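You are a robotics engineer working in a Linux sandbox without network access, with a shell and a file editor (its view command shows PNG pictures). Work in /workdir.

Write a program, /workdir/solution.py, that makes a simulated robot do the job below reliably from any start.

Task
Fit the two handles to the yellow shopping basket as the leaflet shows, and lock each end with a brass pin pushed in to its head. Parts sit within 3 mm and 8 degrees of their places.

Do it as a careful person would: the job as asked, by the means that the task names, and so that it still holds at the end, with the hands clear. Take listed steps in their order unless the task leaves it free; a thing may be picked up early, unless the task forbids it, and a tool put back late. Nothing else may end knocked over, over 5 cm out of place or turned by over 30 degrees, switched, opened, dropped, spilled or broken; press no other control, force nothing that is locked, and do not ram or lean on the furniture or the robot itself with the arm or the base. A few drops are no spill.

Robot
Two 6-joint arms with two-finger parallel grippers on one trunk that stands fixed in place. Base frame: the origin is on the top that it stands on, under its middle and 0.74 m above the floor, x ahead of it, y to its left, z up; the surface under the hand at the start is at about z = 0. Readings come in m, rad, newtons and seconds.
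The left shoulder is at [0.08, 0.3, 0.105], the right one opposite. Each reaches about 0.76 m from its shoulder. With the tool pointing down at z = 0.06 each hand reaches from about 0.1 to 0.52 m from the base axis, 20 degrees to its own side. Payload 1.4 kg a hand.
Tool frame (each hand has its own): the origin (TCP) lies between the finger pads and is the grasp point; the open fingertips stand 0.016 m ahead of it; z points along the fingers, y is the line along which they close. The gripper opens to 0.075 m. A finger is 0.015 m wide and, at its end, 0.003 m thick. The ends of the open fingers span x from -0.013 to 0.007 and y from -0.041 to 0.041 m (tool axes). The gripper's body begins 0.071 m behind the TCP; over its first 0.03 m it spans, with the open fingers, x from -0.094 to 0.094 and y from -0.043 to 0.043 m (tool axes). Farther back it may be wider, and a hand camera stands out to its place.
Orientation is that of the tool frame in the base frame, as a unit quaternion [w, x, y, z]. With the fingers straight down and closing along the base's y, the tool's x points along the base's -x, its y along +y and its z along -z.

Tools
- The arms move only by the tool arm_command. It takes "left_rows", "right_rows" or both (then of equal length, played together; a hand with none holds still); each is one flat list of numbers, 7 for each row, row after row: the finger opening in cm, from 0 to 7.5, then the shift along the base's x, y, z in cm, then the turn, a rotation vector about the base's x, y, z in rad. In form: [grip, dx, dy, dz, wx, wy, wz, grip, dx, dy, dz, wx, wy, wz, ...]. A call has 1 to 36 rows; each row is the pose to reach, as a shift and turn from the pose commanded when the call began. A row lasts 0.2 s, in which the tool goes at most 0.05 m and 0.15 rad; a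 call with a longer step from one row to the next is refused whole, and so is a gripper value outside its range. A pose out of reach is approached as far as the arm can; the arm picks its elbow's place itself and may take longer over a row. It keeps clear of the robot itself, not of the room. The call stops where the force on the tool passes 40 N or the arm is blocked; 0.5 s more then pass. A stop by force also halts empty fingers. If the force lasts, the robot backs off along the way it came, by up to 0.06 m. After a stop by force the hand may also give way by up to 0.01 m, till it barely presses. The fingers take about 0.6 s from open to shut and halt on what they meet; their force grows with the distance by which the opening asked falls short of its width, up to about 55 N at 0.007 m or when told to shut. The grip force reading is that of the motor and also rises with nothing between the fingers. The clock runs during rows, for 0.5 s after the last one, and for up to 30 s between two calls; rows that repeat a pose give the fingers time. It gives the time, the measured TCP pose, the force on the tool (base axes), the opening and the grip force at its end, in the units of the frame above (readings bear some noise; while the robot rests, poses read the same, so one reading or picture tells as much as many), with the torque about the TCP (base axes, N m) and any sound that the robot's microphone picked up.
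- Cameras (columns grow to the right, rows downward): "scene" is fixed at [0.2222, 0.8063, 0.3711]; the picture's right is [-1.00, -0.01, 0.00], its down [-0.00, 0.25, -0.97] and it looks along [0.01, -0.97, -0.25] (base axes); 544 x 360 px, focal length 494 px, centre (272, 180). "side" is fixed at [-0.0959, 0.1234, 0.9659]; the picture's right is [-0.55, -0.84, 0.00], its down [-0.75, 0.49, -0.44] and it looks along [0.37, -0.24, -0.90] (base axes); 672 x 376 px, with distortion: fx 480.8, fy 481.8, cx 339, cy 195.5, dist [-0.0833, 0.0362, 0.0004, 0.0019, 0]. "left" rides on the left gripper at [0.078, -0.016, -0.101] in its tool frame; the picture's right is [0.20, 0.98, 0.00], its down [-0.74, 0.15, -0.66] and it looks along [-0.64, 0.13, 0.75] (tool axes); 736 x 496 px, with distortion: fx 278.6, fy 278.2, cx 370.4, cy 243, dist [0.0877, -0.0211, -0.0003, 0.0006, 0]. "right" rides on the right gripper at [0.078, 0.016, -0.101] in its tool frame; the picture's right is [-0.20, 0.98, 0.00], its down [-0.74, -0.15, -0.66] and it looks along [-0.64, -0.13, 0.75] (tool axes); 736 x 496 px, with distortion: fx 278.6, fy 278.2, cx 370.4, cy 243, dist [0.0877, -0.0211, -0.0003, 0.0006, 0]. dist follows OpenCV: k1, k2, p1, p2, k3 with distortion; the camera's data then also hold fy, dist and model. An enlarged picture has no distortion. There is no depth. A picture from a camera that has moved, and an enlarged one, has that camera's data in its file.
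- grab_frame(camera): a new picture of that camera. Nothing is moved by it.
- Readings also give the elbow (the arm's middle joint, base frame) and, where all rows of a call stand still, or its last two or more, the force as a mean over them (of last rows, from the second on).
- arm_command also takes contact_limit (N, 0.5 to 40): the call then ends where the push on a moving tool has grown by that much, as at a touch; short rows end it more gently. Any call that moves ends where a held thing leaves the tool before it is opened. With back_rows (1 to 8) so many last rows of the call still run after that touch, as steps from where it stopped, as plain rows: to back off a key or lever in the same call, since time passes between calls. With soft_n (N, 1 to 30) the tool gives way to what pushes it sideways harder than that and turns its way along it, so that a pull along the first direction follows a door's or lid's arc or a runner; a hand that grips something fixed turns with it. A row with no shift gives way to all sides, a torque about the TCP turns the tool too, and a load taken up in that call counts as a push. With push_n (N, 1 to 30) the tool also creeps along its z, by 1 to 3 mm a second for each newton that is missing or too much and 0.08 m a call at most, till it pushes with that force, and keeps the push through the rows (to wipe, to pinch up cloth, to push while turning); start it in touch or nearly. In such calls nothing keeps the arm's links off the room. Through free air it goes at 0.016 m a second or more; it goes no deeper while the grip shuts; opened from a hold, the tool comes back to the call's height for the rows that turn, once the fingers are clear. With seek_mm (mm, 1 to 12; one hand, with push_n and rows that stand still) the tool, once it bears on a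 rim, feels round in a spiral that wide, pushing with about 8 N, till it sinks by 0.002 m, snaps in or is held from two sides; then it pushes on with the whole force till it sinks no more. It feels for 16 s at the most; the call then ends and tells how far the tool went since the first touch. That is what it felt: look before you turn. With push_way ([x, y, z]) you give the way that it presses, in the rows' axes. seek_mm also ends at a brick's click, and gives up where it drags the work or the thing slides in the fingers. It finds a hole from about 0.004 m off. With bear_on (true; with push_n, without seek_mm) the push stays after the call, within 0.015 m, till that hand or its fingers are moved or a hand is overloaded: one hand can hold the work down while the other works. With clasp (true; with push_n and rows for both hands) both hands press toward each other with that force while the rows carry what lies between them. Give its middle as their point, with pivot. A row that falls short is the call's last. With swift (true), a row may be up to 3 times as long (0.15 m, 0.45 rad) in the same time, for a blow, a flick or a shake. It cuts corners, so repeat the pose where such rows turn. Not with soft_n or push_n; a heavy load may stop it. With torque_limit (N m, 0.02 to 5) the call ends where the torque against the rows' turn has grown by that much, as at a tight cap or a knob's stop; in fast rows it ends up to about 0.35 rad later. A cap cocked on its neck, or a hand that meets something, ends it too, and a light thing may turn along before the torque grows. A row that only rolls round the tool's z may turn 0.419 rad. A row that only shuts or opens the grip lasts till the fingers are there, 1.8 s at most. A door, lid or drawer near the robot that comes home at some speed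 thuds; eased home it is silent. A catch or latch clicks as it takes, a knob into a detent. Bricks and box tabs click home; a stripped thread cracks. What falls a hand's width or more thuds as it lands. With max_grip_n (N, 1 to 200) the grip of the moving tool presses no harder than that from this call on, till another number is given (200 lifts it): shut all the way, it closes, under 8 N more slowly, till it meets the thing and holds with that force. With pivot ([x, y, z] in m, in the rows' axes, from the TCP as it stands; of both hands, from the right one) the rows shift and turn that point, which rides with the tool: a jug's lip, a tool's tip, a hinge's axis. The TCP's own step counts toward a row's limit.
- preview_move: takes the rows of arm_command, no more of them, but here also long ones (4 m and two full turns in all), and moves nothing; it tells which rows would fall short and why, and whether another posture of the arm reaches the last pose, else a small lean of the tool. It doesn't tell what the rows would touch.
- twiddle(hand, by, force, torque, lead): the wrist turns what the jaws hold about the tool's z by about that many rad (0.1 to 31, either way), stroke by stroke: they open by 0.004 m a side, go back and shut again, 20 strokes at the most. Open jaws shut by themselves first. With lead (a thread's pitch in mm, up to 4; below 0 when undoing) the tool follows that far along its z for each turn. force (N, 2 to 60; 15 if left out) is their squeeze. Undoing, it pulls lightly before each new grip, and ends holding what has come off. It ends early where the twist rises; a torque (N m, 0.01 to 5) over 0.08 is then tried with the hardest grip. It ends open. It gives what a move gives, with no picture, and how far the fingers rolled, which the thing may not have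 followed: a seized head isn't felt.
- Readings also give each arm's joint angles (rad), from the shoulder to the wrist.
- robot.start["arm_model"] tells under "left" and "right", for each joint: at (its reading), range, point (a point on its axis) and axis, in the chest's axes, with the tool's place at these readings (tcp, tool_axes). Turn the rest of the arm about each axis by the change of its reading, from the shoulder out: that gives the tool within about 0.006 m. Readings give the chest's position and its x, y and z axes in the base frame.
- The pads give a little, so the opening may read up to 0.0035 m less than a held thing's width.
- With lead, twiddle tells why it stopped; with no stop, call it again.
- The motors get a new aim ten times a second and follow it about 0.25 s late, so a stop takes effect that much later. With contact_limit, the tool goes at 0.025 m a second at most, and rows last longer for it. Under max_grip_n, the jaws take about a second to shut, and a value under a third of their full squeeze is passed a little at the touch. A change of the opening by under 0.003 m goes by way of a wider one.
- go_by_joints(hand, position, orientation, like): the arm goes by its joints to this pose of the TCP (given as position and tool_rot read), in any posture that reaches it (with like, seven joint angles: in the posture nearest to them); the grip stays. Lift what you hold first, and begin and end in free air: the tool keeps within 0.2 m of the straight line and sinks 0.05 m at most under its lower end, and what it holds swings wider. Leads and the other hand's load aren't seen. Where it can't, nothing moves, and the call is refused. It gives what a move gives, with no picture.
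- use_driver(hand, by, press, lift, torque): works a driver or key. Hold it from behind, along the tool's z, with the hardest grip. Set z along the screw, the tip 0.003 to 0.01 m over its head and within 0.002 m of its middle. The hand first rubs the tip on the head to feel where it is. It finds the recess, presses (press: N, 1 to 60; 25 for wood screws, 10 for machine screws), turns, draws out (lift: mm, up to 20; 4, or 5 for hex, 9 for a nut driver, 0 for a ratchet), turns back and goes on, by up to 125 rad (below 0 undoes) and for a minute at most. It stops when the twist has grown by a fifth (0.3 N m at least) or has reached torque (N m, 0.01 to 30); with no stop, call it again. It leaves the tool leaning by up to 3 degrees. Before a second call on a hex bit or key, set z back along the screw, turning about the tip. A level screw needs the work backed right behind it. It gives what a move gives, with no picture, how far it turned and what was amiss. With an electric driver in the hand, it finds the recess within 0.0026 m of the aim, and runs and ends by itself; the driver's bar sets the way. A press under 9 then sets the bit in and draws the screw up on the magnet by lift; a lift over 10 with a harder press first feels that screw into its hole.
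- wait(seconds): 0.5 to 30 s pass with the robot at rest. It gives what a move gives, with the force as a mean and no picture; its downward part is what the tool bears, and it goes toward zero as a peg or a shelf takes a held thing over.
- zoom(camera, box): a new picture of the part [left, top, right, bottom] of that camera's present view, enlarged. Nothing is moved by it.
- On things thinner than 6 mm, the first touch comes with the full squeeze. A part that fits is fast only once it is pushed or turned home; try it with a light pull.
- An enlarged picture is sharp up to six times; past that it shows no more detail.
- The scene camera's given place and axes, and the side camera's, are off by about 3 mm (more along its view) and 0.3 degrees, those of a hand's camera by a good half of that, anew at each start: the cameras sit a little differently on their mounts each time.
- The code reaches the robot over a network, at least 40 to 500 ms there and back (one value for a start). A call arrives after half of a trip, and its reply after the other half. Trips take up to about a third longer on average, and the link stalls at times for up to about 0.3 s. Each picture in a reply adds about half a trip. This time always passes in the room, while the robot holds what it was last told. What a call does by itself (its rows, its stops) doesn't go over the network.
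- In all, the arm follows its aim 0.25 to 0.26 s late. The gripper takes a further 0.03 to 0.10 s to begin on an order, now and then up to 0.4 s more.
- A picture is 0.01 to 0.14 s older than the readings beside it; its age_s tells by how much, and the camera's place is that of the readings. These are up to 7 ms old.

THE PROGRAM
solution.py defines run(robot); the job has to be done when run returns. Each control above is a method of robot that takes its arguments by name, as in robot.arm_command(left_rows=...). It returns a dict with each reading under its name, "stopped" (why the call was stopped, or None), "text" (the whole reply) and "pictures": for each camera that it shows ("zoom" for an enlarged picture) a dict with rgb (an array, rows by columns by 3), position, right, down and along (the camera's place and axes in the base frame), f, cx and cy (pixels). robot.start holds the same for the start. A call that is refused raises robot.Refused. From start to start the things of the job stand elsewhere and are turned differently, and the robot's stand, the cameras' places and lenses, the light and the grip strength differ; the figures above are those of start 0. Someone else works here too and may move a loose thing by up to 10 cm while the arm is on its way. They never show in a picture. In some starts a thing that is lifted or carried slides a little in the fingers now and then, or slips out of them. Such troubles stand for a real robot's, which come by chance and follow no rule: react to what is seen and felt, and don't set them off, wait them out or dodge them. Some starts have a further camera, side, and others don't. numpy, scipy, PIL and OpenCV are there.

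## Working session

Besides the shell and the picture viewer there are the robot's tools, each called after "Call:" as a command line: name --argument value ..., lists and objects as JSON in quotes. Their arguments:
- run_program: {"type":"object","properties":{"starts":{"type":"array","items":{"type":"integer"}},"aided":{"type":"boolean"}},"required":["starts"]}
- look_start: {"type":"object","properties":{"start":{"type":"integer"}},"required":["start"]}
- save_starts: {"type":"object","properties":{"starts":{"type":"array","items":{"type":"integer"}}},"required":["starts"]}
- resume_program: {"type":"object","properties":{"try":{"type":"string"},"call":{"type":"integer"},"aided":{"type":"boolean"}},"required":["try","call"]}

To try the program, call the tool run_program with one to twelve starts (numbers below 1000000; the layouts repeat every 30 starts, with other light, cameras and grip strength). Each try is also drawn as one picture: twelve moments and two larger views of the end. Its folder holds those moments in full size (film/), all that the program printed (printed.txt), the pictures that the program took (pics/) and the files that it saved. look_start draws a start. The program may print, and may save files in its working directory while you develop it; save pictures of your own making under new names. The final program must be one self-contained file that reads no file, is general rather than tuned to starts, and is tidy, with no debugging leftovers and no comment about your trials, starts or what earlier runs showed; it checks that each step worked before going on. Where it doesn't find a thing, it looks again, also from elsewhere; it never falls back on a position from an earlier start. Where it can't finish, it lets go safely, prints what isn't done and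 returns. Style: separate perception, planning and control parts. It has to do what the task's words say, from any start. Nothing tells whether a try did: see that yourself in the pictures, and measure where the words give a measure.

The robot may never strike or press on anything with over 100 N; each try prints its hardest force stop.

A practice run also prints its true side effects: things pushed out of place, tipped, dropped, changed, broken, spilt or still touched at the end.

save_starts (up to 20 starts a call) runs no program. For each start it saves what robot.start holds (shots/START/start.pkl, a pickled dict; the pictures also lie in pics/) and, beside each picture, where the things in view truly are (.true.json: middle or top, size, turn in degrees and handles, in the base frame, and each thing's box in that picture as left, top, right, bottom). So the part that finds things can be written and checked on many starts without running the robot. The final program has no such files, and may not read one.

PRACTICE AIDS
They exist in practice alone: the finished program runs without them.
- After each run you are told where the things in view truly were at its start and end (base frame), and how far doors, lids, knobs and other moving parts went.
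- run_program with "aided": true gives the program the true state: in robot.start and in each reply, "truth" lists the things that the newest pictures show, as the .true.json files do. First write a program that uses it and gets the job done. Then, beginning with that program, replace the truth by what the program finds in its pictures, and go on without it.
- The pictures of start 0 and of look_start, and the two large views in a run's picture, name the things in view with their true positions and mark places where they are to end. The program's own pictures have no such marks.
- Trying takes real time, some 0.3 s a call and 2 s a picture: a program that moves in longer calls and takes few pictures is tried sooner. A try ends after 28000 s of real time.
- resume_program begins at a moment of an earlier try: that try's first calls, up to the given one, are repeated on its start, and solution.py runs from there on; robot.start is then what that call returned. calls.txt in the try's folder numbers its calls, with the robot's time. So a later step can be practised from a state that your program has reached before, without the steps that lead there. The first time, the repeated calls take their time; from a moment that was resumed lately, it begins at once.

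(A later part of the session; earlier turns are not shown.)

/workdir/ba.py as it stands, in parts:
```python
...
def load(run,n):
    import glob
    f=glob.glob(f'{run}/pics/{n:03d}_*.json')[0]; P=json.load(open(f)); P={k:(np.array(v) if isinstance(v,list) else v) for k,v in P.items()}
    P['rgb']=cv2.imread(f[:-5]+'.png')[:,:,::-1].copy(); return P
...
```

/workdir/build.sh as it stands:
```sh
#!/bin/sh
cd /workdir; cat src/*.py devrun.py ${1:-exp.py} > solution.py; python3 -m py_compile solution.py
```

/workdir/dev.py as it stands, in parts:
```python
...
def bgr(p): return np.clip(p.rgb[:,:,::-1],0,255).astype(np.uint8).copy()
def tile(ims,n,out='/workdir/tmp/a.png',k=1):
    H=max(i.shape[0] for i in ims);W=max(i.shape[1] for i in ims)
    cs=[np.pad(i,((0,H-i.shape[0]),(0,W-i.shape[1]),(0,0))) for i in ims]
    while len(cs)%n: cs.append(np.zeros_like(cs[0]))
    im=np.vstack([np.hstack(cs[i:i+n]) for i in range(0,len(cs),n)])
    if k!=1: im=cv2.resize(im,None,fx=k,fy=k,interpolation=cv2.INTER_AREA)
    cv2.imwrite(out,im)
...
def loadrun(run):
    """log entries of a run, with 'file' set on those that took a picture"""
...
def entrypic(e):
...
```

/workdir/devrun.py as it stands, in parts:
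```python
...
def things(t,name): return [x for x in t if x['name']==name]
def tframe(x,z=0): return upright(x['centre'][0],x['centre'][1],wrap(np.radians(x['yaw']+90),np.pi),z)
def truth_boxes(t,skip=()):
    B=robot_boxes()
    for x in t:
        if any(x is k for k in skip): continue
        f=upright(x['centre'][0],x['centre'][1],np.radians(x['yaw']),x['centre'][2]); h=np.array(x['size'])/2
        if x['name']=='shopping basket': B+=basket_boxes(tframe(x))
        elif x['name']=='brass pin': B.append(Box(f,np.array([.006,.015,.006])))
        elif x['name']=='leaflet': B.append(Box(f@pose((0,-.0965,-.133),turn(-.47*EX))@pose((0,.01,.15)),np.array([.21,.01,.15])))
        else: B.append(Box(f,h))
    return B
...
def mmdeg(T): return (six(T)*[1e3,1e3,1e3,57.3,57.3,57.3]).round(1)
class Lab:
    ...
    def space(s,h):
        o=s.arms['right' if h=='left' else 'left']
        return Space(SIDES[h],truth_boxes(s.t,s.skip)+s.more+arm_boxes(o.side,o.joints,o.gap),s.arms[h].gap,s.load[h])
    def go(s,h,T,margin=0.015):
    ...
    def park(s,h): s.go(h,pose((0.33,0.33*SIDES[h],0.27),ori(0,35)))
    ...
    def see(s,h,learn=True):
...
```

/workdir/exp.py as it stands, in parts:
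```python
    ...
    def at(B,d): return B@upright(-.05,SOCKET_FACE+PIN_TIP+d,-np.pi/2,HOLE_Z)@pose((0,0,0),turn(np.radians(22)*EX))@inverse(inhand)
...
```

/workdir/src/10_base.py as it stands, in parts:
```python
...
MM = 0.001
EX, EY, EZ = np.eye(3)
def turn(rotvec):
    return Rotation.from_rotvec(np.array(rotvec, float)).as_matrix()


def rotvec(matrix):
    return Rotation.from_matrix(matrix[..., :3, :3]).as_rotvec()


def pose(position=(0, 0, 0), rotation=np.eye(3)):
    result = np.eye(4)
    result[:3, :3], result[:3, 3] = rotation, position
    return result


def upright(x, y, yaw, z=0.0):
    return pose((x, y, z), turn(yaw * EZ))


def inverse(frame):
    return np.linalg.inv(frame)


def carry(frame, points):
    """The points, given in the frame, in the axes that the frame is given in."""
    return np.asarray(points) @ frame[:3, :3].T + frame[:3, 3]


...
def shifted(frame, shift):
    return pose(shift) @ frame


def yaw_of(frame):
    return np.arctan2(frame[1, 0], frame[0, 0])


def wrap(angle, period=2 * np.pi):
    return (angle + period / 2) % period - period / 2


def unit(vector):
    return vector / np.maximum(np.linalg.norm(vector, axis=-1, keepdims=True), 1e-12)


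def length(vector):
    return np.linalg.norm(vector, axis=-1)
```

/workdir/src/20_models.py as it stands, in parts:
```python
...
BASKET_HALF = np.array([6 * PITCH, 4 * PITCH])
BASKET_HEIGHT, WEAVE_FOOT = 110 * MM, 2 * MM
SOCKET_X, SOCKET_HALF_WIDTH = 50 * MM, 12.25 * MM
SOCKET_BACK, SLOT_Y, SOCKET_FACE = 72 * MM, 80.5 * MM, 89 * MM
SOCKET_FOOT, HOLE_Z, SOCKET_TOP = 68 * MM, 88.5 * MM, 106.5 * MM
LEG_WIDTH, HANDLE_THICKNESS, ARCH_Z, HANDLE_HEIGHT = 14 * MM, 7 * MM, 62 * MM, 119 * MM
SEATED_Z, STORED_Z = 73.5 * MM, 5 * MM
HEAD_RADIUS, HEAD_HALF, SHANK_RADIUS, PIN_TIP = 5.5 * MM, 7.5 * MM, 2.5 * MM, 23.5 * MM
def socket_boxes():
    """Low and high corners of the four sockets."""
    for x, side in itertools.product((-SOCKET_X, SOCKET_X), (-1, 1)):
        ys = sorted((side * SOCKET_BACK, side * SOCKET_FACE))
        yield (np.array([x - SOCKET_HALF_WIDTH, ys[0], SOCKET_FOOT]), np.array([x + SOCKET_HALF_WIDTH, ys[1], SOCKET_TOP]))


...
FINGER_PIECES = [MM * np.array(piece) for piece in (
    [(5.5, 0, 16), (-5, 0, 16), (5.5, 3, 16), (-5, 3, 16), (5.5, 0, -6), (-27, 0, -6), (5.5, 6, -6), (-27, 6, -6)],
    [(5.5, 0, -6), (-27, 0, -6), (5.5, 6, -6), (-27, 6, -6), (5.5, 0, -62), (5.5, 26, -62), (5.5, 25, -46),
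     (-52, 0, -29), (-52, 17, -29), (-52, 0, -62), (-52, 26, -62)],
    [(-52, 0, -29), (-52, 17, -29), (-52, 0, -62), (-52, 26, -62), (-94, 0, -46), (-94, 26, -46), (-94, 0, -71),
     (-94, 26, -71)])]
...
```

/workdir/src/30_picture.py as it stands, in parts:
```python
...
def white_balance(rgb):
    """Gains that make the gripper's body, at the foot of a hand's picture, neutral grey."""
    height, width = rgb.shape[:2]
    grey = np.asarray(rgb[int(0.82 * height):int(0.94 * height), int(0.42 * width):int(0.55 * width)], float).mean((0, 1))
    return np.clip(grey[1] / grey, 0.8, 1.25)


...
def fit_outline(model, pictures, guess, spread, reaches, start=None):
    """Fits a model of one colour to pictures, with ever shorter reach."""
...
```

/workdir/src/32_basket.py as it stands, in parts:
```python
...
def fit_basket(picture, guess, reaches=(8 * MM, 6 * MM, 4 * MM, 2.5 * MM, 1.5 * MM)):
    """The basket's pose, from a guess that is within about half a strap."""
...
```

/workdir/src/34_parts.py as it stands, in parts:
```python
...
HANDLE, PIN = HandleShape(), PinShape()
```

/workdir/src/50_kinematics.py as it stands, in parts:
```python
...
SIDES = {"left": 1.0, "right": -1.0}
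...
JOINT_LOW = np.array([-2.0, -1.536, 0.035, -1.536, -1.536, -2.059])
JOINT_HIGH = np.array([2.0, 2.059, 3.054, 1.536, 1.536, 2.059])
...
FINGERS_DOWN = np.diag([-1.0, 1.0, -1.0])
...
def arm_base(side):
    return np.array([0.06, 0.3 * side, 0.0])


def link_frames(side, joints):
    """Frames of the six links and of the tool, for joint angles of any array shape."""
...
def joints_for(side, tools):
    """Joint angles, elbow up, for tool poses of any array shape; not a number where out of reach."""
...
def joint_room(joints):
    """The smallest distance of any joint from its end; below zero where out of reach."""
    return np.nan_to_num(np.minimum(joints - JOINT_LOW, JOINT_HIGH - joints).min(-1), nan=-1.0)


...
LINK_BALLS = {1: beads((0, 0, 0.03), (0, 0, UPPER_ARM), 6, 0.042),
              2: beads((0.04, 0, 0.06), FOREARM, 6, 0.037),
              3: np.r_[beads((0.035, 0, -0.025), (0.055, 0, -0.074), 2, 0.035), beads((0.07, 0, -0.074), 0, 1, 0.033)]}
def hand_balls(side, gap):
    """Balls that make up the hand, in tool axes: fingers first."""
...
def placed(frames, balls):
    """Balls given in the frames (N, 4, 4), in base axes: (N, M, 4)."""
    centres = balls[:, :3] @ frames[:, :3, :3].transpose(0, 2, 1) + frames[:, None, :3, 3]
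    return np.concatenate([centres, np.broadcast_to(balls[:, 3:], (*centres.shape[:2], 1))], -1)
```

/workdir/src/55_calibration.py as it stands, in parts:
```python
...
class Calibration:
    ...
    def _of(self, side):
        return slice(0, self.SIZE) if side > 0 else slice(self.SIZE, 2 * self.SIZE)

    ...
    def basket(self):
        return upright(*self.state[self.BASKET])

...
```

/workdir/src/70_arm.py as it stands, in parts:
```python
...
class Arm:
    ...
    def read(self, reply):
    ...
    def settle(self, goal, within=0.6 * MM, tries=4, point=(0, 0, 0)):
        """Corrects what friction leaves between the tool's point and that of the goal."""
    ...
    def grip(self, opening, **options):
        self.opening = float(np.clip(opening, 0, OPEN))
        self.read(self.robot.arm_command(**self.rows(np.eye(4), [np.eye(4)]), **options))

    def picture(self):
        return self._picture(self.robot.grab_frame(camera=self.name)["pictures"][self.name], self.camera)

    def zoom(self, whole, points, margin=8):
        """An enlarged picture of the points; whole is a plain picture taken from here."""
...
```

View /workdir/tmp/a.png

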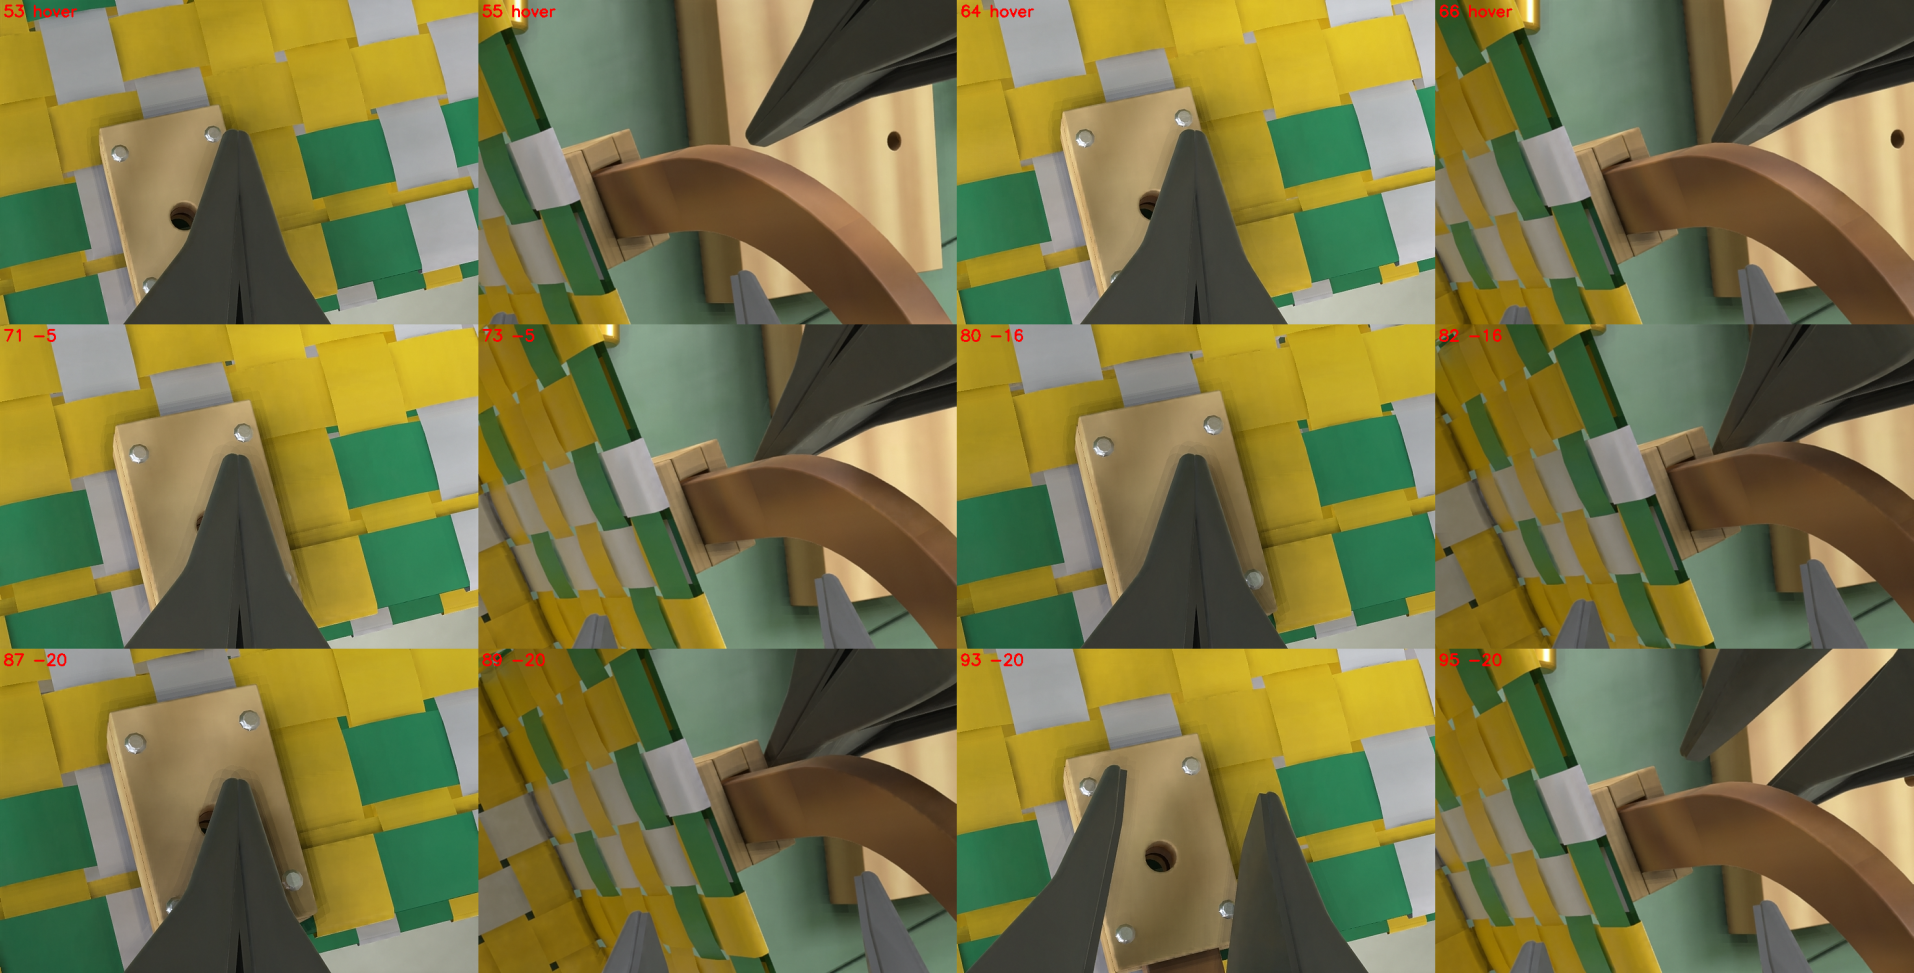

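```bash
cd /workdir; cat > src/52_paths.py <<'E'

# =============================================================================
# Planning: room to move
# =============================================================================

@dataclass
class Box:
    frame: np.ndarray
    half: np.ndarray

    def bounds(self):
        return self.frame[:3, 3], np.abs(self.frame[:3, :3]) @ self.half

    def distance(self, points):
        beyond = np.abs((points - self.frame[:3, 3]) @ self.frame[:3, :3]) - self.half
        return length(np.maximum(beyond, 0)) + np.minimum(beyond.max(-1), 0)

    def corners(self):
        return carry(self.frame, np.array(list(itertools.product((-1, 1), repeat=3))) * self.half)

    def hides(self, eye, points):
        """Which of the points lie behind the box for an eye at that place."""
        start = (eye - self.frame[:3, 3]) @ self.frame[:3, :3]
        sight = (points - eye) @ self.frame[:3, :3]
        ends = (np.array([-self.half, self.half])[:, None] - start) / np.where(sight == 0, 1e-9, sight)
        enter, leave = ends.min(0).max(-1), ends.max(0).min(-1)
        return (enter < leave) & (leave > 0) & (enter < 1)


def box_between(frame, low, high):
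    low, high = np.array(low, float), np.array(high, float)
    return Box(frame @ pose((low + high) / 2), np.abs(high - low) / 2)


def box_along(start, end, half_width):
    start, end = np.array(start, float), np.array(end, float)
    along = unit(end - start)
    across = unit(np.cross(along, EX if abs(along[0]) < 0.9 else EY))
    return Box(pose((start + end) / 2, np.c_[along, across, np.cross(along, across)]),
               np.array([length(end - start) / 2, half_width, half_width]))


def basket_boxes(frame):
    x, y = BASKET_HALF + 2.5 * MM
    walls = [((-x, side * y, 0), (x, side * (y - 5 * MM), BASKET_HEIGHT)) for side in (-1, 1)]
    walls += [((side * x, -y, 0), (side * (x - 5 * MM), y, BASKET_HEIGHT)) for side in (-1, 1)]
    return [box_between(frame, *ends) for ends in [*walls, *socket_boxes()]]


def handle_boxes(frame):
    angles = np.linspace(0, np.pi, 7)
    line = np.r_[[SOCKET_X * EX], np.c_[SOCKET_X * np.cos(angles), 0 * angles, ARCH_Z + SOCKET_X * np.sin(angles)], [-SOCKET_X * EX]]
    return [Box(frame @ pose((a + b) / 2, np.c_[unit(b - a), EY, np.cross(unit(b - a), EY)]),
                np.array([length(b - a) / 2 + MM, HANDLE_THICKNESS / 2, LEG_WIDTH / 2 + MM])) for a, b in zip(line, line[1:])]


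def pin_boxes(frame):
    return [box_between(frame, (-HEAD_HALF, -HEAD_RADIUS, -HEAD_RADIUS), (PIN_TIP, HEAD_RADIUS, HEAD_RADIUS))]


def robot_boxes():
    """The post and the arms' feet."""
    feet = [box_between(pose(arm_base(side)), (-0.045, -0.047, 0), (0.057, 0.047, 0.148)) for side in (-1, 1)]
    skirts = [Box(pose(arm_base(side), turn(np.pi / 4 * EX)), np.array([0.045, 0.085, 0.085])) for side in (-1, 1)]
    post = [box_between(upright(0, 0, yaw), (-0.048, -0.028, 0), (0.048, 0.028, 0.09)) for yaw in np.radians([0, 60, 120])]
    return [*feet, *skirts, *post, box_along((0, 0, 0.05), (-0.17, 0, 0.55), 0.027)]


ROBOT_BOXES = robot_boxes()


def arm_boxes(side, joints, gap):
    """A resting arm as an obstacle for the other one."""
    frames = link_frames(side, joints)
    shoulder, elbow, wrist, hand = (frames[index][:3, 3] for index in (1, 2, 3, 4))
    wide = max(0.045, gap / 2 + 0.027)
    tool = frames[-1]
    return [box_along(shoulder, elbow, 0.04), box_along(carry(frames[2], (0, 0, 0.05)), wrist, 0.038),
            box_between(frames[3], (-0.035, -0.036, -0.105), (0.1, 0.036, 0.035)),
            box_along(hand, carry(tool, (-0.044, 0, -0.08)), 0.032),
            box_between(tool, (-0.095, -wide, -0.12), (0.008, wide, -0.03)),
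            box_between(tool, (-0.052, -gap / 2 - 0.017, -0.03), (0.006, gap / 2 + 0.017, 0.016)),
            box_along(carry(tool, (0, 0, -0.11)), carry(tool, (0.105, -0.02 * side, -0.11)), 0.018)]


def clearance(balls, obstacles, room):
    """Lowers each entry of room to the distance of that set of balls (N, M, 4) from the obstacles."""
    if not balls.size:
        return room
    centres, radii = balls[..., :3], balls[..., 3]
    low, high = (centres - radii[..., None]).min(1), (centres + radii[..., None]).max(1)
    for obstacle in obstacles:
        middle, span = obstacle.bounds()
        rows = np.flatnonzero((np.maximum(low - middle, middle - high) - span).max(1) < room)
        if len(rows):
            near = (np.abs(centres[rows] - middle) - span).max(-1) - radii[rows] < room[rows, None]
            index, columns = np.nonzero(near)
            rows = rows[index]
            np.minimum.at(room, rows, obstacle.distance(centres[rows, columns]) - radii[rows, columns])
    return room


@dataclass
class Space:
    """What one arm has to keep clear of, with its opening and the balls of what it carries."""
    side: float
    obstacles: list
    gap: float
    load: np.ndarray = field(default_factory=lambda: np.zeros((0, 4)))
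    offsets: np.ndarray = field(default_factory=lambda: np.zeros(6))

    def joints(self, tools):
        return joints_for(self.side, tools)

    def room(self, joints, enough=0.03, near_tips=0.0):
        """The distance to the nearest obstacle for each set of joint angles, up to enough.

        Fingertips and what they hold are guided by sight, so near_tips is credited to them.
        """
        shape = np.shape(joints)[:-1]
        joints = np.reshape(joints, (-1, 6))
        result = np.full(len(joints), -1.0)
        valid = np.flatnonzero(joint_room(joints - self.offsets) > 0.03)
        for chunk in np.array_split(valid, len(valid) // 300 + 1) if len(valid) else ():
            result[chunk] = self._room(joints[chunk], enough, near_tips)
        return result.reshape(shape)

    def _room(self, joints, enough, near_tips):
        frames = link_frames(self.side, joints)
        hand = hand_balls(self.side, self.gap)
        guided = hand.copy()
        guided[:, 3] -= near_tips * np.clip(1.3 - length(hand[:, [0, 2]]) / 0.06, 0, 1)
        links = [placed(frames[index], balls) for index, balls in LINK_BALLS.items()]
        room = np.full(len(joints), enough)
        for balls in (placed(frames[-1], guided), placed(frames[-1], self.load - (0, 0, 0, near_tips)),
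                      np.concatenate([links[0][:, 2:], *links[1:]], 1)):
            room = clearance(balls, self.obstacles, np.minimum(room, (balls[..., 2] - balls[..., 3]).min(1, initial=1.0)))
        # The robot guards its own body by the joints' readings.
        frames = link_frames(self.side, joints - self.offsets)
        upper, fore, wrist = (placed(frames[index], balls) for index, balls in LINK_BALLS.items())
        hand = placed(frames[-1], np.r_[hand[hand[:, 3] == 0][::3], hand[hand[:, 3] > 0], self.load])
        link = np.concatenate([upper, fore[:, :4]], 1)
        apart = length(hand[:, :, None, :3] - link[:, None, :, :3]) - hand[:, :, None, 3] - link[:, None, :, 3]
        room = np.minimum(room, apart.min((1, 2)) - 2 * MM)
        return clearance(np.concatenate([hand, wrist, fore], 1), ROBOT_BOXES, room)

    def passable(self, start, end, margin):
        count = int(np.abs((end - start) * JOINT_LEVERS).sum() / 0.012) + 2
        way = np.linspace(start, end, count)
        return all(self.room(part, margin).min() >= margin for part in (way[::5], way))

    def path(self, start, goal, margin, rng):
        """Corners of a free way through joint space, or None."""
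        margin = min(margin, self.room([start, goal], margin).min() - 1.5 * MM)
        if self.passable(start, goal, margin):
            return [start, goal]
        trees = [[(start, None)], [(goal, None)]]
        for attempt in range(500):
            grown, other = trees[attempt % 2], trees[1 - attempt % 2]
            near = start + rng.random() * (goal - start)
            aim = near + rng.normal(size=6) * (0.3, 0.35, 0.35, 0.4, 0.4, 0.5) - (0, 0.15, 0.35, 0.1, 0, 0)
            aim = np.clip(aim, JOINT_LOW + 0.1, JOINT_HIGH - 0.1)
            if self.room(aim, margin) < margin or not self._link(grown, aim, margin) or not self._link(other, aim, margin):
                continue
            halves = [self._branch(tree) for tree in trees]
            return self._shortened(halves[0][::-1] + halves[1][1:], margin)
        return None

    def _link(self, tree, aim, margin):
        order = np.argsort([length((node - aim) * JOINT_LEVERS) for node, _ in tree])
        for index in order[:2]:
            if self.passable(tree[index][0], aim, margin):
                tree.append((aim, index))
                return True
        return False

    @staticmethod
    def _branch(tree):
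        index, nodes = len(tree) - 1, []
        while index is not None:
            node, index = tree[index]
            nodes.append(node)
        return nodes

    def _shortened(self, corners, margin):
        for index in range(len(corners) - 2, 0, -1):
            before, corner, after = corners[index - 1:index + 2]
            if self.passable(before, after, margin):
                del corners[index]
                continue
            closer = (before + after) / 4 + corner / 2
            if self.passable(before, closer, margin) and self.passable(closer, after, margin):
                corners[index] = closer
        return corners


JOINT_LEVERS = np.array([0.35, 0.35, 0.3, 0.22, 0.16, 0.11])


def between(start, end, count):
    """Poses on the straight line from one pose to another, both included."""
    spin = rotvec(end @ inverse(start))
    return np.array([pose(start[:3, 3] + share * (end[:3, 3] - start[:3, 3]), turn(share * spin) @ start[:3, :3])
                     for share in np.linspace(0, 1, count + 1)])


def camera_poses(eye, target):
    """Camera poses at the eye that look at the target, at every roll."""
    along = unit(np.array(target, float) - eye)
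    right = unit(np.cross(along, EX if abs(along[0]) < 0.9 else EY))
    base = np.c_[right, np.cross(along, right), along]
    return np.array([pose(eye, base @ turn(roll * EZ)) for roll in np.radians(np.arange(0, 360, 10))])
E
cat > src/60_grips.py <<'E'

# =============================================================================
# Planning: grips
# =============================================================================

def pin_grip(tilt, lean=0.0, reverse=False, back=2.5 * MM, below=5 * MM):
    """The tool in a lying pin's frame. Tilt lowers the camera, which is behind the pin unless reversed."""
    rotation = turn(np.pi * reverse * EZ) @ turn(-tilt * EY) @ FINGERS_DOWN
    corners = FINGER_PIECES[0][:2] @ rotation.T
    below -= 0.012 * abs(np.sin(lean))
    return pose((0, 0, 0), turn(lean * EX)) @ pose((-back - corners[:, 0].mean(), 0, -below - corners[:, 2].min()), rotation)
E
python3 - <<'E'
s=open('/workdir/devrun.py').read()
s=s.replace("    B=robot_boxes()\n","    B=[]\n").replace("s.arms[h].gap,s.load[h])","s.arms[h].gap,s.load[h],s.cal.state[s.cal._of(SIDES[h])][:6])")
s=s.replace("B.append(Box(f,np.array([.006,.015,.006])))","B+=pin_boxes(pinframe(x))")
s=s.replace("def truth_boxes","def pinframe(x): return upright(*x['centre'][:2],np.radians(x['yaw']+90),.0055)@pose((-.008,0,0))\ndef truth_boxes")
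open('/workdir/devrun.py','w').write(s)
E
cat > t.py <<'E'
from dev import *
import time
exec(open('devrun.py').read())
d=pickle.load(open('runs/011_start4/in.pkl','rb')); t=d['t']; skip=d['skip']
opts=list(itertools.product((-25,-15,0,15,30,35,40),(0,-12,12),(False,True),(0,-20,20)))
Gs=np.array([upright(0,0,np.radians(k))@pin_grip(np.radians(a),np.radians(b),c) for a,b,c,k in opts])
print([s['name'] for s in skip])
for x in things(t,'brass pin'):
  for side in(1.,-1.):
    t0=time.time()
    S=Space(side,truth_boxes(t,skip+[x])+handle_boxes(upright(.29,.1405,0,SEATED_Z)),.022,offsets=d['cal'][0][:6] if side>0 else np.zeros(6))
    T=pinframe(x)@Gs
    r=np.minimum(S.room(S.joints(T),.02,.012),S.room(S.joints(shifted(T,(0,0,.03))),.02,.012))
    print(x['centre'],side,[(opts[i],round(r[i]*1e3)) for i in np.argsort(-r)[:6] if r[i]>-.01],'%.2f'%(time.time()-t0))
E
python3 t.py
```

```text
['basket handle']
[0.179, 0.183, 0.006] 1.0 [((30, 12, True, 20), 12), ((35, 12, True, 20), 12), ((40, 12, True, 20), 11), ((-15, 0, False, 20), 7), ((15, 12, True, 20), 6), ((-25, -12, False, 20), 6)] 0.07
[0.179, 0.183, 0.006] -1.0 [((0, -12, False, -20), 8), ((0, -12, False, 0), 7), ((35, 0, True, 20), 2), ((15, -12, False, -20), -1), ((15, 0, False, -20), -1), ((0, 0, False, 20), -1)] 0.07
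[0.356, 0.186, 0.006] 1.0 [((-15, 12, False, 20), 12), ((-15, 0, False, 20), 11), ((-25, 0, False, 0), 6), ((-25, 12, False, 20), 5), ((-15, 0, False, 0), 4), ((40, 0, True, 20), 3)] 0.10
[0.356, 0.186, 0.006] -1.0 [((35, 12, False, 0), -10)] 0.03
[0.1, 0.061, 0.006] 1.0 [((30, 0, False, -20), 13), ((30, 0, False, 20), 13), ((30, 0, False, 0), 13), ((15, 0, False, 0), 13), ((15, 0, False, 20), 12), ((0, 0, False, 20), 12)] 0.05
[0.1, 0.061, 0.006] -1.0 [((40, 0, True, 20), 13), ((0, 0, True, 20), 13), ((0, 0, True, 0), 13), ((30, 0, True, 20), 13), ((15, 0, True, 20), 12), ((35, 0, True, 20), 12)] 0.03
[0.328, -0.09, 0.006] 1.0 [((40, -12, True, -20), 12), ((35, -12, True, -20), 12), ((30, -12, True, -20), 12), ((15, -12, True, -20), 12), ((30, 0, True, -20), 11), ((15, 0, True, 0), 10)] 0.03
[0.328, -0.09, 0.006] -1.0 [((0, 0, True, 0), 13), ((30, 0, True, 0), 12), ((15, 0, True, 0), 12), ((35, 0, True, 0), 12), ((40, 0, True, 0), 12), ((0, -12, True, 0), 12)] 0.05
```

```bash
cd /workdir; cat > exp.py <<'E'
LIMIT=500
def go(robot):
    L=Lab(robot,'/workdir/runs/011_start4/in.pkl'); a=L.arms['left']; r=L.arms['right']
    a.balance=white_balance(L.pics['left']['rgb']); r.balance=white_balance(L.pics['right']['rgb'])
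    def flat(B): return B@upright(0,0,np.pi) if abs(wrap(yaw_of(B)))>2 else B
    def pins(): return [(x['centre'],x['yaw'],x['tilt']) for x in robot.truth if (x['name']=='brass pin' and x['centre'][2]>.03) or x['name']=='shopping basket' or (x['name']=='basket handle' and x['centre'][2]>.1)]
    L.load['left']=np.zeros((0,4)); L.more+=handle_boxes(upright(.29,.1405,0,SEATED_Z))
    L.park('right')
    x=min(things(L.t,'brass pin'),key=lambda x:x['centre'][0]); L.skip.append(x); F=pinframe(x)
    a.grip(.022)
    L.look('left',(.16,.16,.33),(.26,.06,.05)); L.see('left')
    box=np.array(list(itertools.product((-.014,.030),(-.014,.014),(-.012,.012))))
    G=pin_grip(np.radians(32),below=6*MM)
    L.go('left',shifted(F@G,(0,0,.028)),.01); a.settle(shifted(F@G,(0,0,.028)),1.5*MM)
    robot.note='pregrasp'; P=a.picture(); Z=a.zoom(P,carry(F,box))
    f=fit_outline(PIN,[Z],F,np.array([.004,.004,.002,.01,.01,.1]),np.array([6,4,3,2,1,.6])*MM); print('pin %.2f'%f.likeness,f.edges,mmdeg(f.frame),mmdeg(F))
    F=f.frame
    a.line(F@G,step=.006); a.settle(F@G); print(a.force,mmdeg(inverse(F@G)@a.tool)); robot.note='down'; P=a.picture(); a.zoom(P,carry(F,box))
    a.grip(0); print('gap',a.gap,a.force); assert a.gap>.006
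    inhand=inverse(pin_grip(np.radians(32),below=5.5*MM))
    a.line(shifted(a.tool,(0,0,.03)),step=.008); robot.note='lifted'; P=a.picture(); Z=a.zoom(P,carry(a.tool@inhand,box))
    B=flat(L.cal.basket)
    def at(B,d): return B@upright(-.05,SOCKET_FACE+PIN_TIP+d,-np.pi/2,HOLE_Z)@pose((0,0,0),turn(np.radians(25)*EX))@inverse(inhand)
    S=L.space('left'); print([(d,S.room(S.joints(at(B,d*MM))).round(4)) for d in range(4,-18,-2)])
    L.go('left',at(B,.012),.01)
    L.look('right',L.cal.basket[:3,3]+(-.13,.0,.27),L.cal.basket[:3,3]+(-.05,.09,.09))
    def look(zoom=True):
        P=a.picture(); f=fit_basket(P,L.cal.basket); B=flat(f.frame)
        print('  in basket',mmdeg(inverse(B)@a.tool@inhand),'F',a.force,pins(),a.gap)
        if zoom:
            a.zoom(P,carry(a.tool@inhand,box*1.1)); Q=r.picture(); r.zoom(Q,carry(a.tool@inhand,box*1.3))
        return B
    robot.note='hover'; B=look()
    tip=carry(inhand,PIN_TIP*EX)
    for k in range(2):
        a.settle(at(B,.003),.4*MM,4,tip); B=look(k==1)
    for d in(-2,-5,-8,-11,-13):
        a.line(at(B,d*MM),step=.0015); robot.note=str(d); print(d); B=look(d in(-5,-11,-13))
    a.grip(.02); a.line(shifted(a.tool,B[:3,1]*.025),step=.004); robot.note='released'; B=look()
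    a.grip(0)
    def push(B,d): return B@upright(-.05,SOCKET_FACE+.015+d,-np.pi/2,HOLE_Z)@pose((0,0,0),turn(np.radians(20)*EX))@pose((0,0,-.002),turn(-np.radians(47)*EY)@FINGERS_DOWN)@pose((.005,0,-.016))
    a.line(push(B,.016)); a.settle(push(B,.016)); B=look(False)
    for d in(8,5,3,1,-1,-3,-6):
        a.line(push(B,d*MM),step=.0015); robot.note='push %d'%d; print('push',d,mmdeg(inverse(B)@a.tool@pose((-.005,0,.016)))[:3]); look(d in(3,-6))
    a.line(push(B,.03),step=.005); a.grip(.04); robot.note='end'; look()
E
./build.sh
```

```text
(no output)
```

Call:
resume_program --try "011_start4" --call 91 --aided true

```text
start 4: the program ran to its end; ended at 170 s after 95 calls; force stops 0; side effects: none; picture: runs/018_start4/film.png
truly, at the start (base frame, m): shopping basket middle [0.29, 0.06, 0.055], turned -90.0 degrees; basket handle middle [0.232, 0.252, 0.065], turned -105.0 degrees; brass pin middle [0.179, 0.183, 0.006], turned 66.0 degrees; brass pin middle [0.356, 0.186, 0.006], turned -8.0 degrees; basket handle middle [0.191, -0.13, 0.065], turned -96.0 degrees; brass pin middle [0.1, 0.061, 0.006], turned 173.0 degrees; brass pin middle [0.328, -0.09, 0.006], turned 86.0 degrees; wing nut middle [0.325, 0.395, 0.01], turned -20.0 degrees; strap guide middle [0.265, 0.37, 0.017], turned -90.0 degrees; handle holder middle [0.238, 0.276, 0.012], turned -105.0 degrees; brass spacer middle [0.265, 0.425, 0.011], turned -90.0 degrees; wing nut middle [0.325, 0.47, 0.01], turned -70.0 degrees; roller middle [0.2, 0.385, 0.011], turned -90.0 degrees; brass spacer middle [0.265, 0.475, 0.011], turned -90.0 degrees; leaflet middle [0.517, 0.057, 0.133], turned -91.0 degrees; roller middle [0.2, 0.455, 0.011], turned -90.0 degrees
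truly, at the end (base frame, m): shopping basket middle [0.293, 0.048, 0.055], turned -87.0 degrees; basket handle middle [0.29, 0.129, 0.133], turned -87.0 degrees; brass pin middle [0.179, 0.183, 0.006], turned 66.0 degrees; brass pin middle [0.356, 0.186, 0.006], turned -8.0 degrees; basket handle middle [0.191, -0.13, 0.065], turned -96.0 degrees; brass pin middle [0.239, 0.134, 0.089], turned -177.0 degrees; brass pin middle [0.328, -0.09, 0.006], turned 86.0 degrees; handle holder middle [0.238, 0.276, 0.012], turned -105.0 degrees; strap guide middle [0.265, 0.37, 0.017], turned -90.0 degrees; roller middle [0.2, 0.385, 0.011], turned -90.0 degrees; wing nut middle [0.325, 0.395, 0.01], turned -20.0 degrees; brass spacer middle [0.265, 0.425, 0.011], turned -90.0 degrees; roller middle [0.2, 0.455, 0.011], turned -90.0 degrees; brass spacer middle [0.265, 0.475, 0.011], turned -90.0 degrees; handle holder middle [0.188, -0.155, 0.012], turned -96.0 degrees; wing nut middle [0.325, 0.47, 0.01], turned -70.0 degrees
7, 0.055], -90.0, 0), ([0.291, 0.137, 0.133], -90.0, 0), ([0.241, 0.161, 0.088], 180.0, 90)] 0.0094
-11
  in basket [-49.3 104.2  89.3  19.7 -20.  -89.1] F [0.2 1.1 0.7] [([0.292, 0.055, 0.055], -89.0, 0), ([0.291, 0.135, 0.133], -89.0, 0), ([0.24, 0.154, 0.089], -180.0, 91)] 0.0094
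-13
  in basket [-48.8  98.9  89.3  19.4 -19.9 -88.7] F [-1.4  0.7 -0.3] [([0.292, 0.054, 0.055], -89.0, 0), ([0.29, 0.135, 0.133], -89.0, 0), ([0.24, 0.148, 0.089], -179.0, 91)] 0.0094
  in basket [-48.7 121.4  89.1  19.1 -20.2 -88.5] F [ 0.7 -0.3  0.6] [([0.292, 0.054, 0.055], -89.0, 0), ([0.29, 0.135, 0.133], -89.0, 0), ([0.24, 0.148, 0.088], -177.0, 98)] 0.0205
  in basket [-48.1 122.   86.5   4.  -27.4 -90.7] F [ 0.7 -0.3  1.1] [([0.292, 0.054, 0.055], -89.0, 0), ([0.29, 0.135, 0.133], -89.0, 0), ([0.24, 0.148, 0.088], -177.0, 98)] 0.0
push 8 [-49.4 111.9  85.8]
  in basket [-48.7 114.4  84.9   4.  -27.3 -91. ] F [0.4 0.  0.8] [([0.292, 0.054, 0.055], -89.0, 0), ([0.29, 0.135, 0.133], -89.0, 0), ([0.24, 0.148, 0.088], -177.0, 98)] 0.0
push 5 [-49.6 109.7  85.1]
  in basket [-48.9 112.6  84.5   4.  -27.1 -91. ] F [-0.8  1.3  0.3] [([0.292, 0.054, 0.055], -89.0, 0), ([0.29, 0.135, 0.133], -89.0, 0), ([0.24, 0.147, 0.088], -179.0, 98)] 0.0
push 3 [-50.2 106.2  87. ]
  in basket [-49.5 109.2  86.1   4.2 -27.3 -91.1] F [1.1 1.1 1.5] [([0.292, 0.054, 0.055], -89.0, 0), ([0.29, 0.134, 0.133], -89.0, 0), ([0.24, 0.143, 0.089], -179.0, 94)] 0.0
push 1 [-50.  105.9  87.2]
  in basket [-49.4 108.8  86.2   4.2 -27.4 -91. ] F [-0.4  0.9 -0.5] [([0.292, 0.054, 0.055], -89.0, 0), ([0.29, 0.134, 0.133], -89.0, 0), ([0.24, 0.143, 0.089], -179.0, 93)] 0.0
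push -1 [-48.3 104.   87.3]
  in basket [-47.6 107.4  86.5   4.1 -28.  -91. ] F [0.5 1.1 0.5] [([0.292, 0.054, 0.055], -89.0, 0), ([0.29, 0.134, 0.133], -89.0, 0), ([0.24, 0.141, 0.089], -179.0, 92)] 0.0
push -3 [-49.6 100.3  86.1]
  in basket [-47.9 107.2  85.2   3.8 -27.2 -91.8] F [-0.4  1.   0.8] [([0.292, 0.051, 0.055], -88.0, 0), ([0.29, 0.131, 0.133], -88.0, 0), ([0.239, 0.137, 0.089], -178.0, 91)] 0.0
push -6 [-49.4  97.4  86.2]
  in basket [-47.4 107.4  85.1   3.7 -27.1 -92.4] F [1.8 0.1 1.6] [([0.293, 0.048, 0.055], -87.0, 0), ([0.29, 0.129, 0.133], -87.0, 0), ([0.239, 0.134, 0.089], -178.0, 92)] 0.0
  in basket [-46.7 142.6  86.    3.2 -27.7 -92.5] F [-0.2  0.8  0.3] [([0.293, 0.048, 0.055], -87.0, 0), ([0.29, 0.129, 0.133], -87.0, 0), ([0.239, 0.134, 0.089], -177.0, 93)] 0.0398
real 139 s cpu 6 calls 95 sim 169.1 began 02:41:44
```

```bash
cd /workdir; cat runs/018_start4/printed.txt | cut -c1-300; cat > t.py <<'E'
from dev import *
L=loadrun(18); ims=[]
for e in L:
    if 'file' in e and e['name']=='zoom':
        P=entrypic(e); im=bgr(P); cv2.putText(im,f"{e['n']} {e['note']}",(5,25),0,.8,(0,0,255),2); ims.append(im)
tile(ims[1:],4,k=.65)
E
python3 t.py
```

```text
go right [-0.14 -0.25  1.51  1.27  0.08  0.12] room 0.03
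see left like 0.98 304 True chi 1.2 [289.8  60.7  -0.4  -0.1  -0.1   0.3]
go left [-1.29 -0.49  2.56  0.54 -0.21 -0.34] room 0.026590950660950633
pin 0.86 72 [ 97.7  62.4   5.    0.1   0.1 -97.3] [101.   68.9   5.5  -0.   -0.  -97. ]
   [call 12 arm_command None {'left hand out of reach, approached as far as the arm can': "row 1 (row 1: the arm would meet the robot's body; short by 0.003 m and 0.0 rad)"} ]
[-0.2  0.1  0.9] [-1.9  0.3 -1.9  0.1 -0.2 -0.1]
gap 0.0094 [-1.2  0.   0.5]
[(4, np.float64(0.0119)), (2, np.float64(0.0111)), (0, np.float64(0.0105)), (-2, np.float64(0.0102)), (-4, np.float64(0.0085)), (-6, np.float64(0.0068)), (-8, np.float64(0.0054)), (-10, np.float64(0.0045)), (-12, np.float64(0.0043)), (-14, np.float64(0.0043)), (-16, np.float64(0.0031))]
go left [-0.47 -0.84  2.55  0.8  -0.31 -1.12] room 0.01737961672428152
  in basket [-48.1 122.2  94.9  19.6 -20.  -88.8] F [-0.7  0.5  1.1] [([0.29, 0.061, 0.055], -90.0, 0), ([0.29, 0.141, 0.133], -90.0, 0), ([0.241, 0.179, 0.094], 180.0, 91)] 0.0094
  in basket [-48.8 114.9  90.2  19.5 -19.6 -88.9] F [1.1 0.  1.3] [([0.29, 0.061, 0.055], -90.0, 0), ([0.29, 0.141, 0.133], -90.0, 0), ([0.24, 0.171, 0.09], 180.0, 91)] 0.0094
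  in basket [-49.9 115.2  88.2  19.6 -19.4 -88.9] F [-0.6  0.4 -0.7] [([0.29, 0.061, 0.055], -90.0, 0), ([0.29, 0.141, 0.133], -90.0, 0), ([0.239, 0.172, 0.088], 180.0, 90)] 0.0094
-2
  in basket [-50.8 111.8  88.3  19.3 -19.7 -88.5] F [1.5 0.6 0.7] [([0.29, 0.061, 0.055], -90.0, 0), ([0.29, 0.141, 0.133], -90.0, 0), ([0.238, 0.168, 0.088], -180.0, 91)] 0.0094
-5
  in basket [-50.  109.   87.8  20.1 -19.5 -88.1] F [-0.7  1.3 -0.9] [([0.29, 0.06, 0.055], -90.0, 0), ([0.29, 0.141, 0.133], -90.0, 0), ([0.239, 0.165, 0.087], -180.0, 90)] 0.0094
-8
  in basket [-49.5 108.1  88.3  19.7 -19.6 -88.8] F [-1.2  0.7  0.3] [([0.291, 0.057, 0.055], -90.0, 0), ([0.291, 0.137, 0.133], -90.0, 0), ([0.241, 0.161, 0.088], 180.0, 90)] 0.0094
-11
  in basket [-49.3 104.2  89.3  19.7 -20.  -89.1] F [0.2 1.1 0.7] [([0.292, 0.055, 0.055], -89.0, 0), ([0.291, 0.135, 0.133], -89.0, 0), ([0.24, 0.154, 0.089], -180.0, 91)] 0.0094
-13
  in basket [-48.8  98.9  89.3  19.4 -19.9 -88.7] F [-1.4  0.7 -0.3] [([0.292, 0.054, 0.055], -89.0, 0), ([0.29, 0.135, 0.133], -89.0, 0), ([0.24, 0.148, 0.089], -179.0, 91)] 0.0094
  in basket [-48.7 121.4  89.1  19.1 -20.2 -88.5] F [ 0.7 -0.3  0.6] [([0.292, 0.054, 0.055], -89.0, 0), ([0.29, 0.135, 0.133], -89.0, 0), ([0.24, 0.148, 0.088], -177.0, 98)] 0.0205
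  in basket [-48.1 122.   86.5   4.  -27.4 -90.7] F [ 0.7 -0.3  1.1] [([0.292, 0.054, 0.055], -89.0, 0), ([0.29, 0.135, 0.133], -89.0, 0), ([0.24, 0.148, 0.088], -177.0, 98)] 0.0
push 8 [-49.4 111.9  85.8]
  in basket [-48.7 114.4  84.9   4.  -27.3 -91. ] F [0.4 0.  0.8] [([0.292, 0.054, 0.055], -89.0, 0), ([0.29, 0.135, 0.133], -89.0, 0), ([0.24, 0.148, 0.088], -177.0, 98)] 0.0
push 5 [-49.6 109.7  85.1]
  in basket [-48.9 112.6  84.5   4.  -27.1 -91. ] F [-0.8  1.3  0.3] [([0.292, 0.054, 0.055], -89.0, 0), ([0.29, 0.135, 0.133], -89.0, 0), ([0.24, 0.147, 0.088], -179.0, 98)] 0.0
push 3 [-50.2 106.2  87. ]
  in basket [-49.5 109.2  86.1   4.2 -27.3 -91.1] F [1.1 1.1 1.5] [([0.292, 0.054, 0.055], -89.0, 0), ([0.29, 0.134, 0.133], -89.0, 0), ([0.24, 0.143, 0.089], -179.0, 94)] 0.0
push 1 [-50.  105.9  87.2]
  in basket [-49.4 108.8  86.2   4.2 -27.4 -91. ] F [-0.4  0.9 -0.5] [([0.292, 0.054, 0.055], -89.0, 0), ([0.29, 0.134, 0.133], -89.0, 0), ([0.24, 0.143, 0.089], -179.0, 93)] 0.0
push -1 [-48.3 104.   87.3]
  in basket [-47.6 107.4  86.5   4.1 -28.  -91. ] F [0.5 1.1 0.5] [([0.292, 0.054, 0.055], -89.0, 0), ([0.29, 0.134, 0.133], -89.0, 0), ([0.24, 0.141, 0.089], -179.0, 92)] 0.0
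push -3 [-49.6 100.3  86.1]
  in basket [-47.9 107.2  85.2   3.8 -27.2 -91.8] F [-0.4  1.   0.8] [([0.292, 0.051, 0.055], -88.0, 0), ([0.29, 0.131, 0.133], -88.0, 0), ([0.239, 0.137, 0.089], -178.0, 91)] 0.0
push -6 [-49.4  97.4  86.2]
  in basket [-47.4 107.4  85.1   3.7 -27.1 -92.4] F [1.8 0.1 1.6] [([0.293, 0.048, 0.055], -87.0, 0), ([0.29, 0.129, 0.133], -87.0, 0), ([0.239, 0.134, 0.089], -178.0, 92)] 0.0
  in basket [-46.7 142.6  86.    3.2 -27.7 -92.5] F [-0.2  0.8  0.3] [([0.293, 0.048, 0.055], -87.0, 0), ([0.29, 0.129, 0.133], -87.0, 0), ([0.239, 0.134, 0.089], -177.0, 93)] 0.0398
real 139 s cpu 6 calls 95 sim 169.1 began 02:41:44
```

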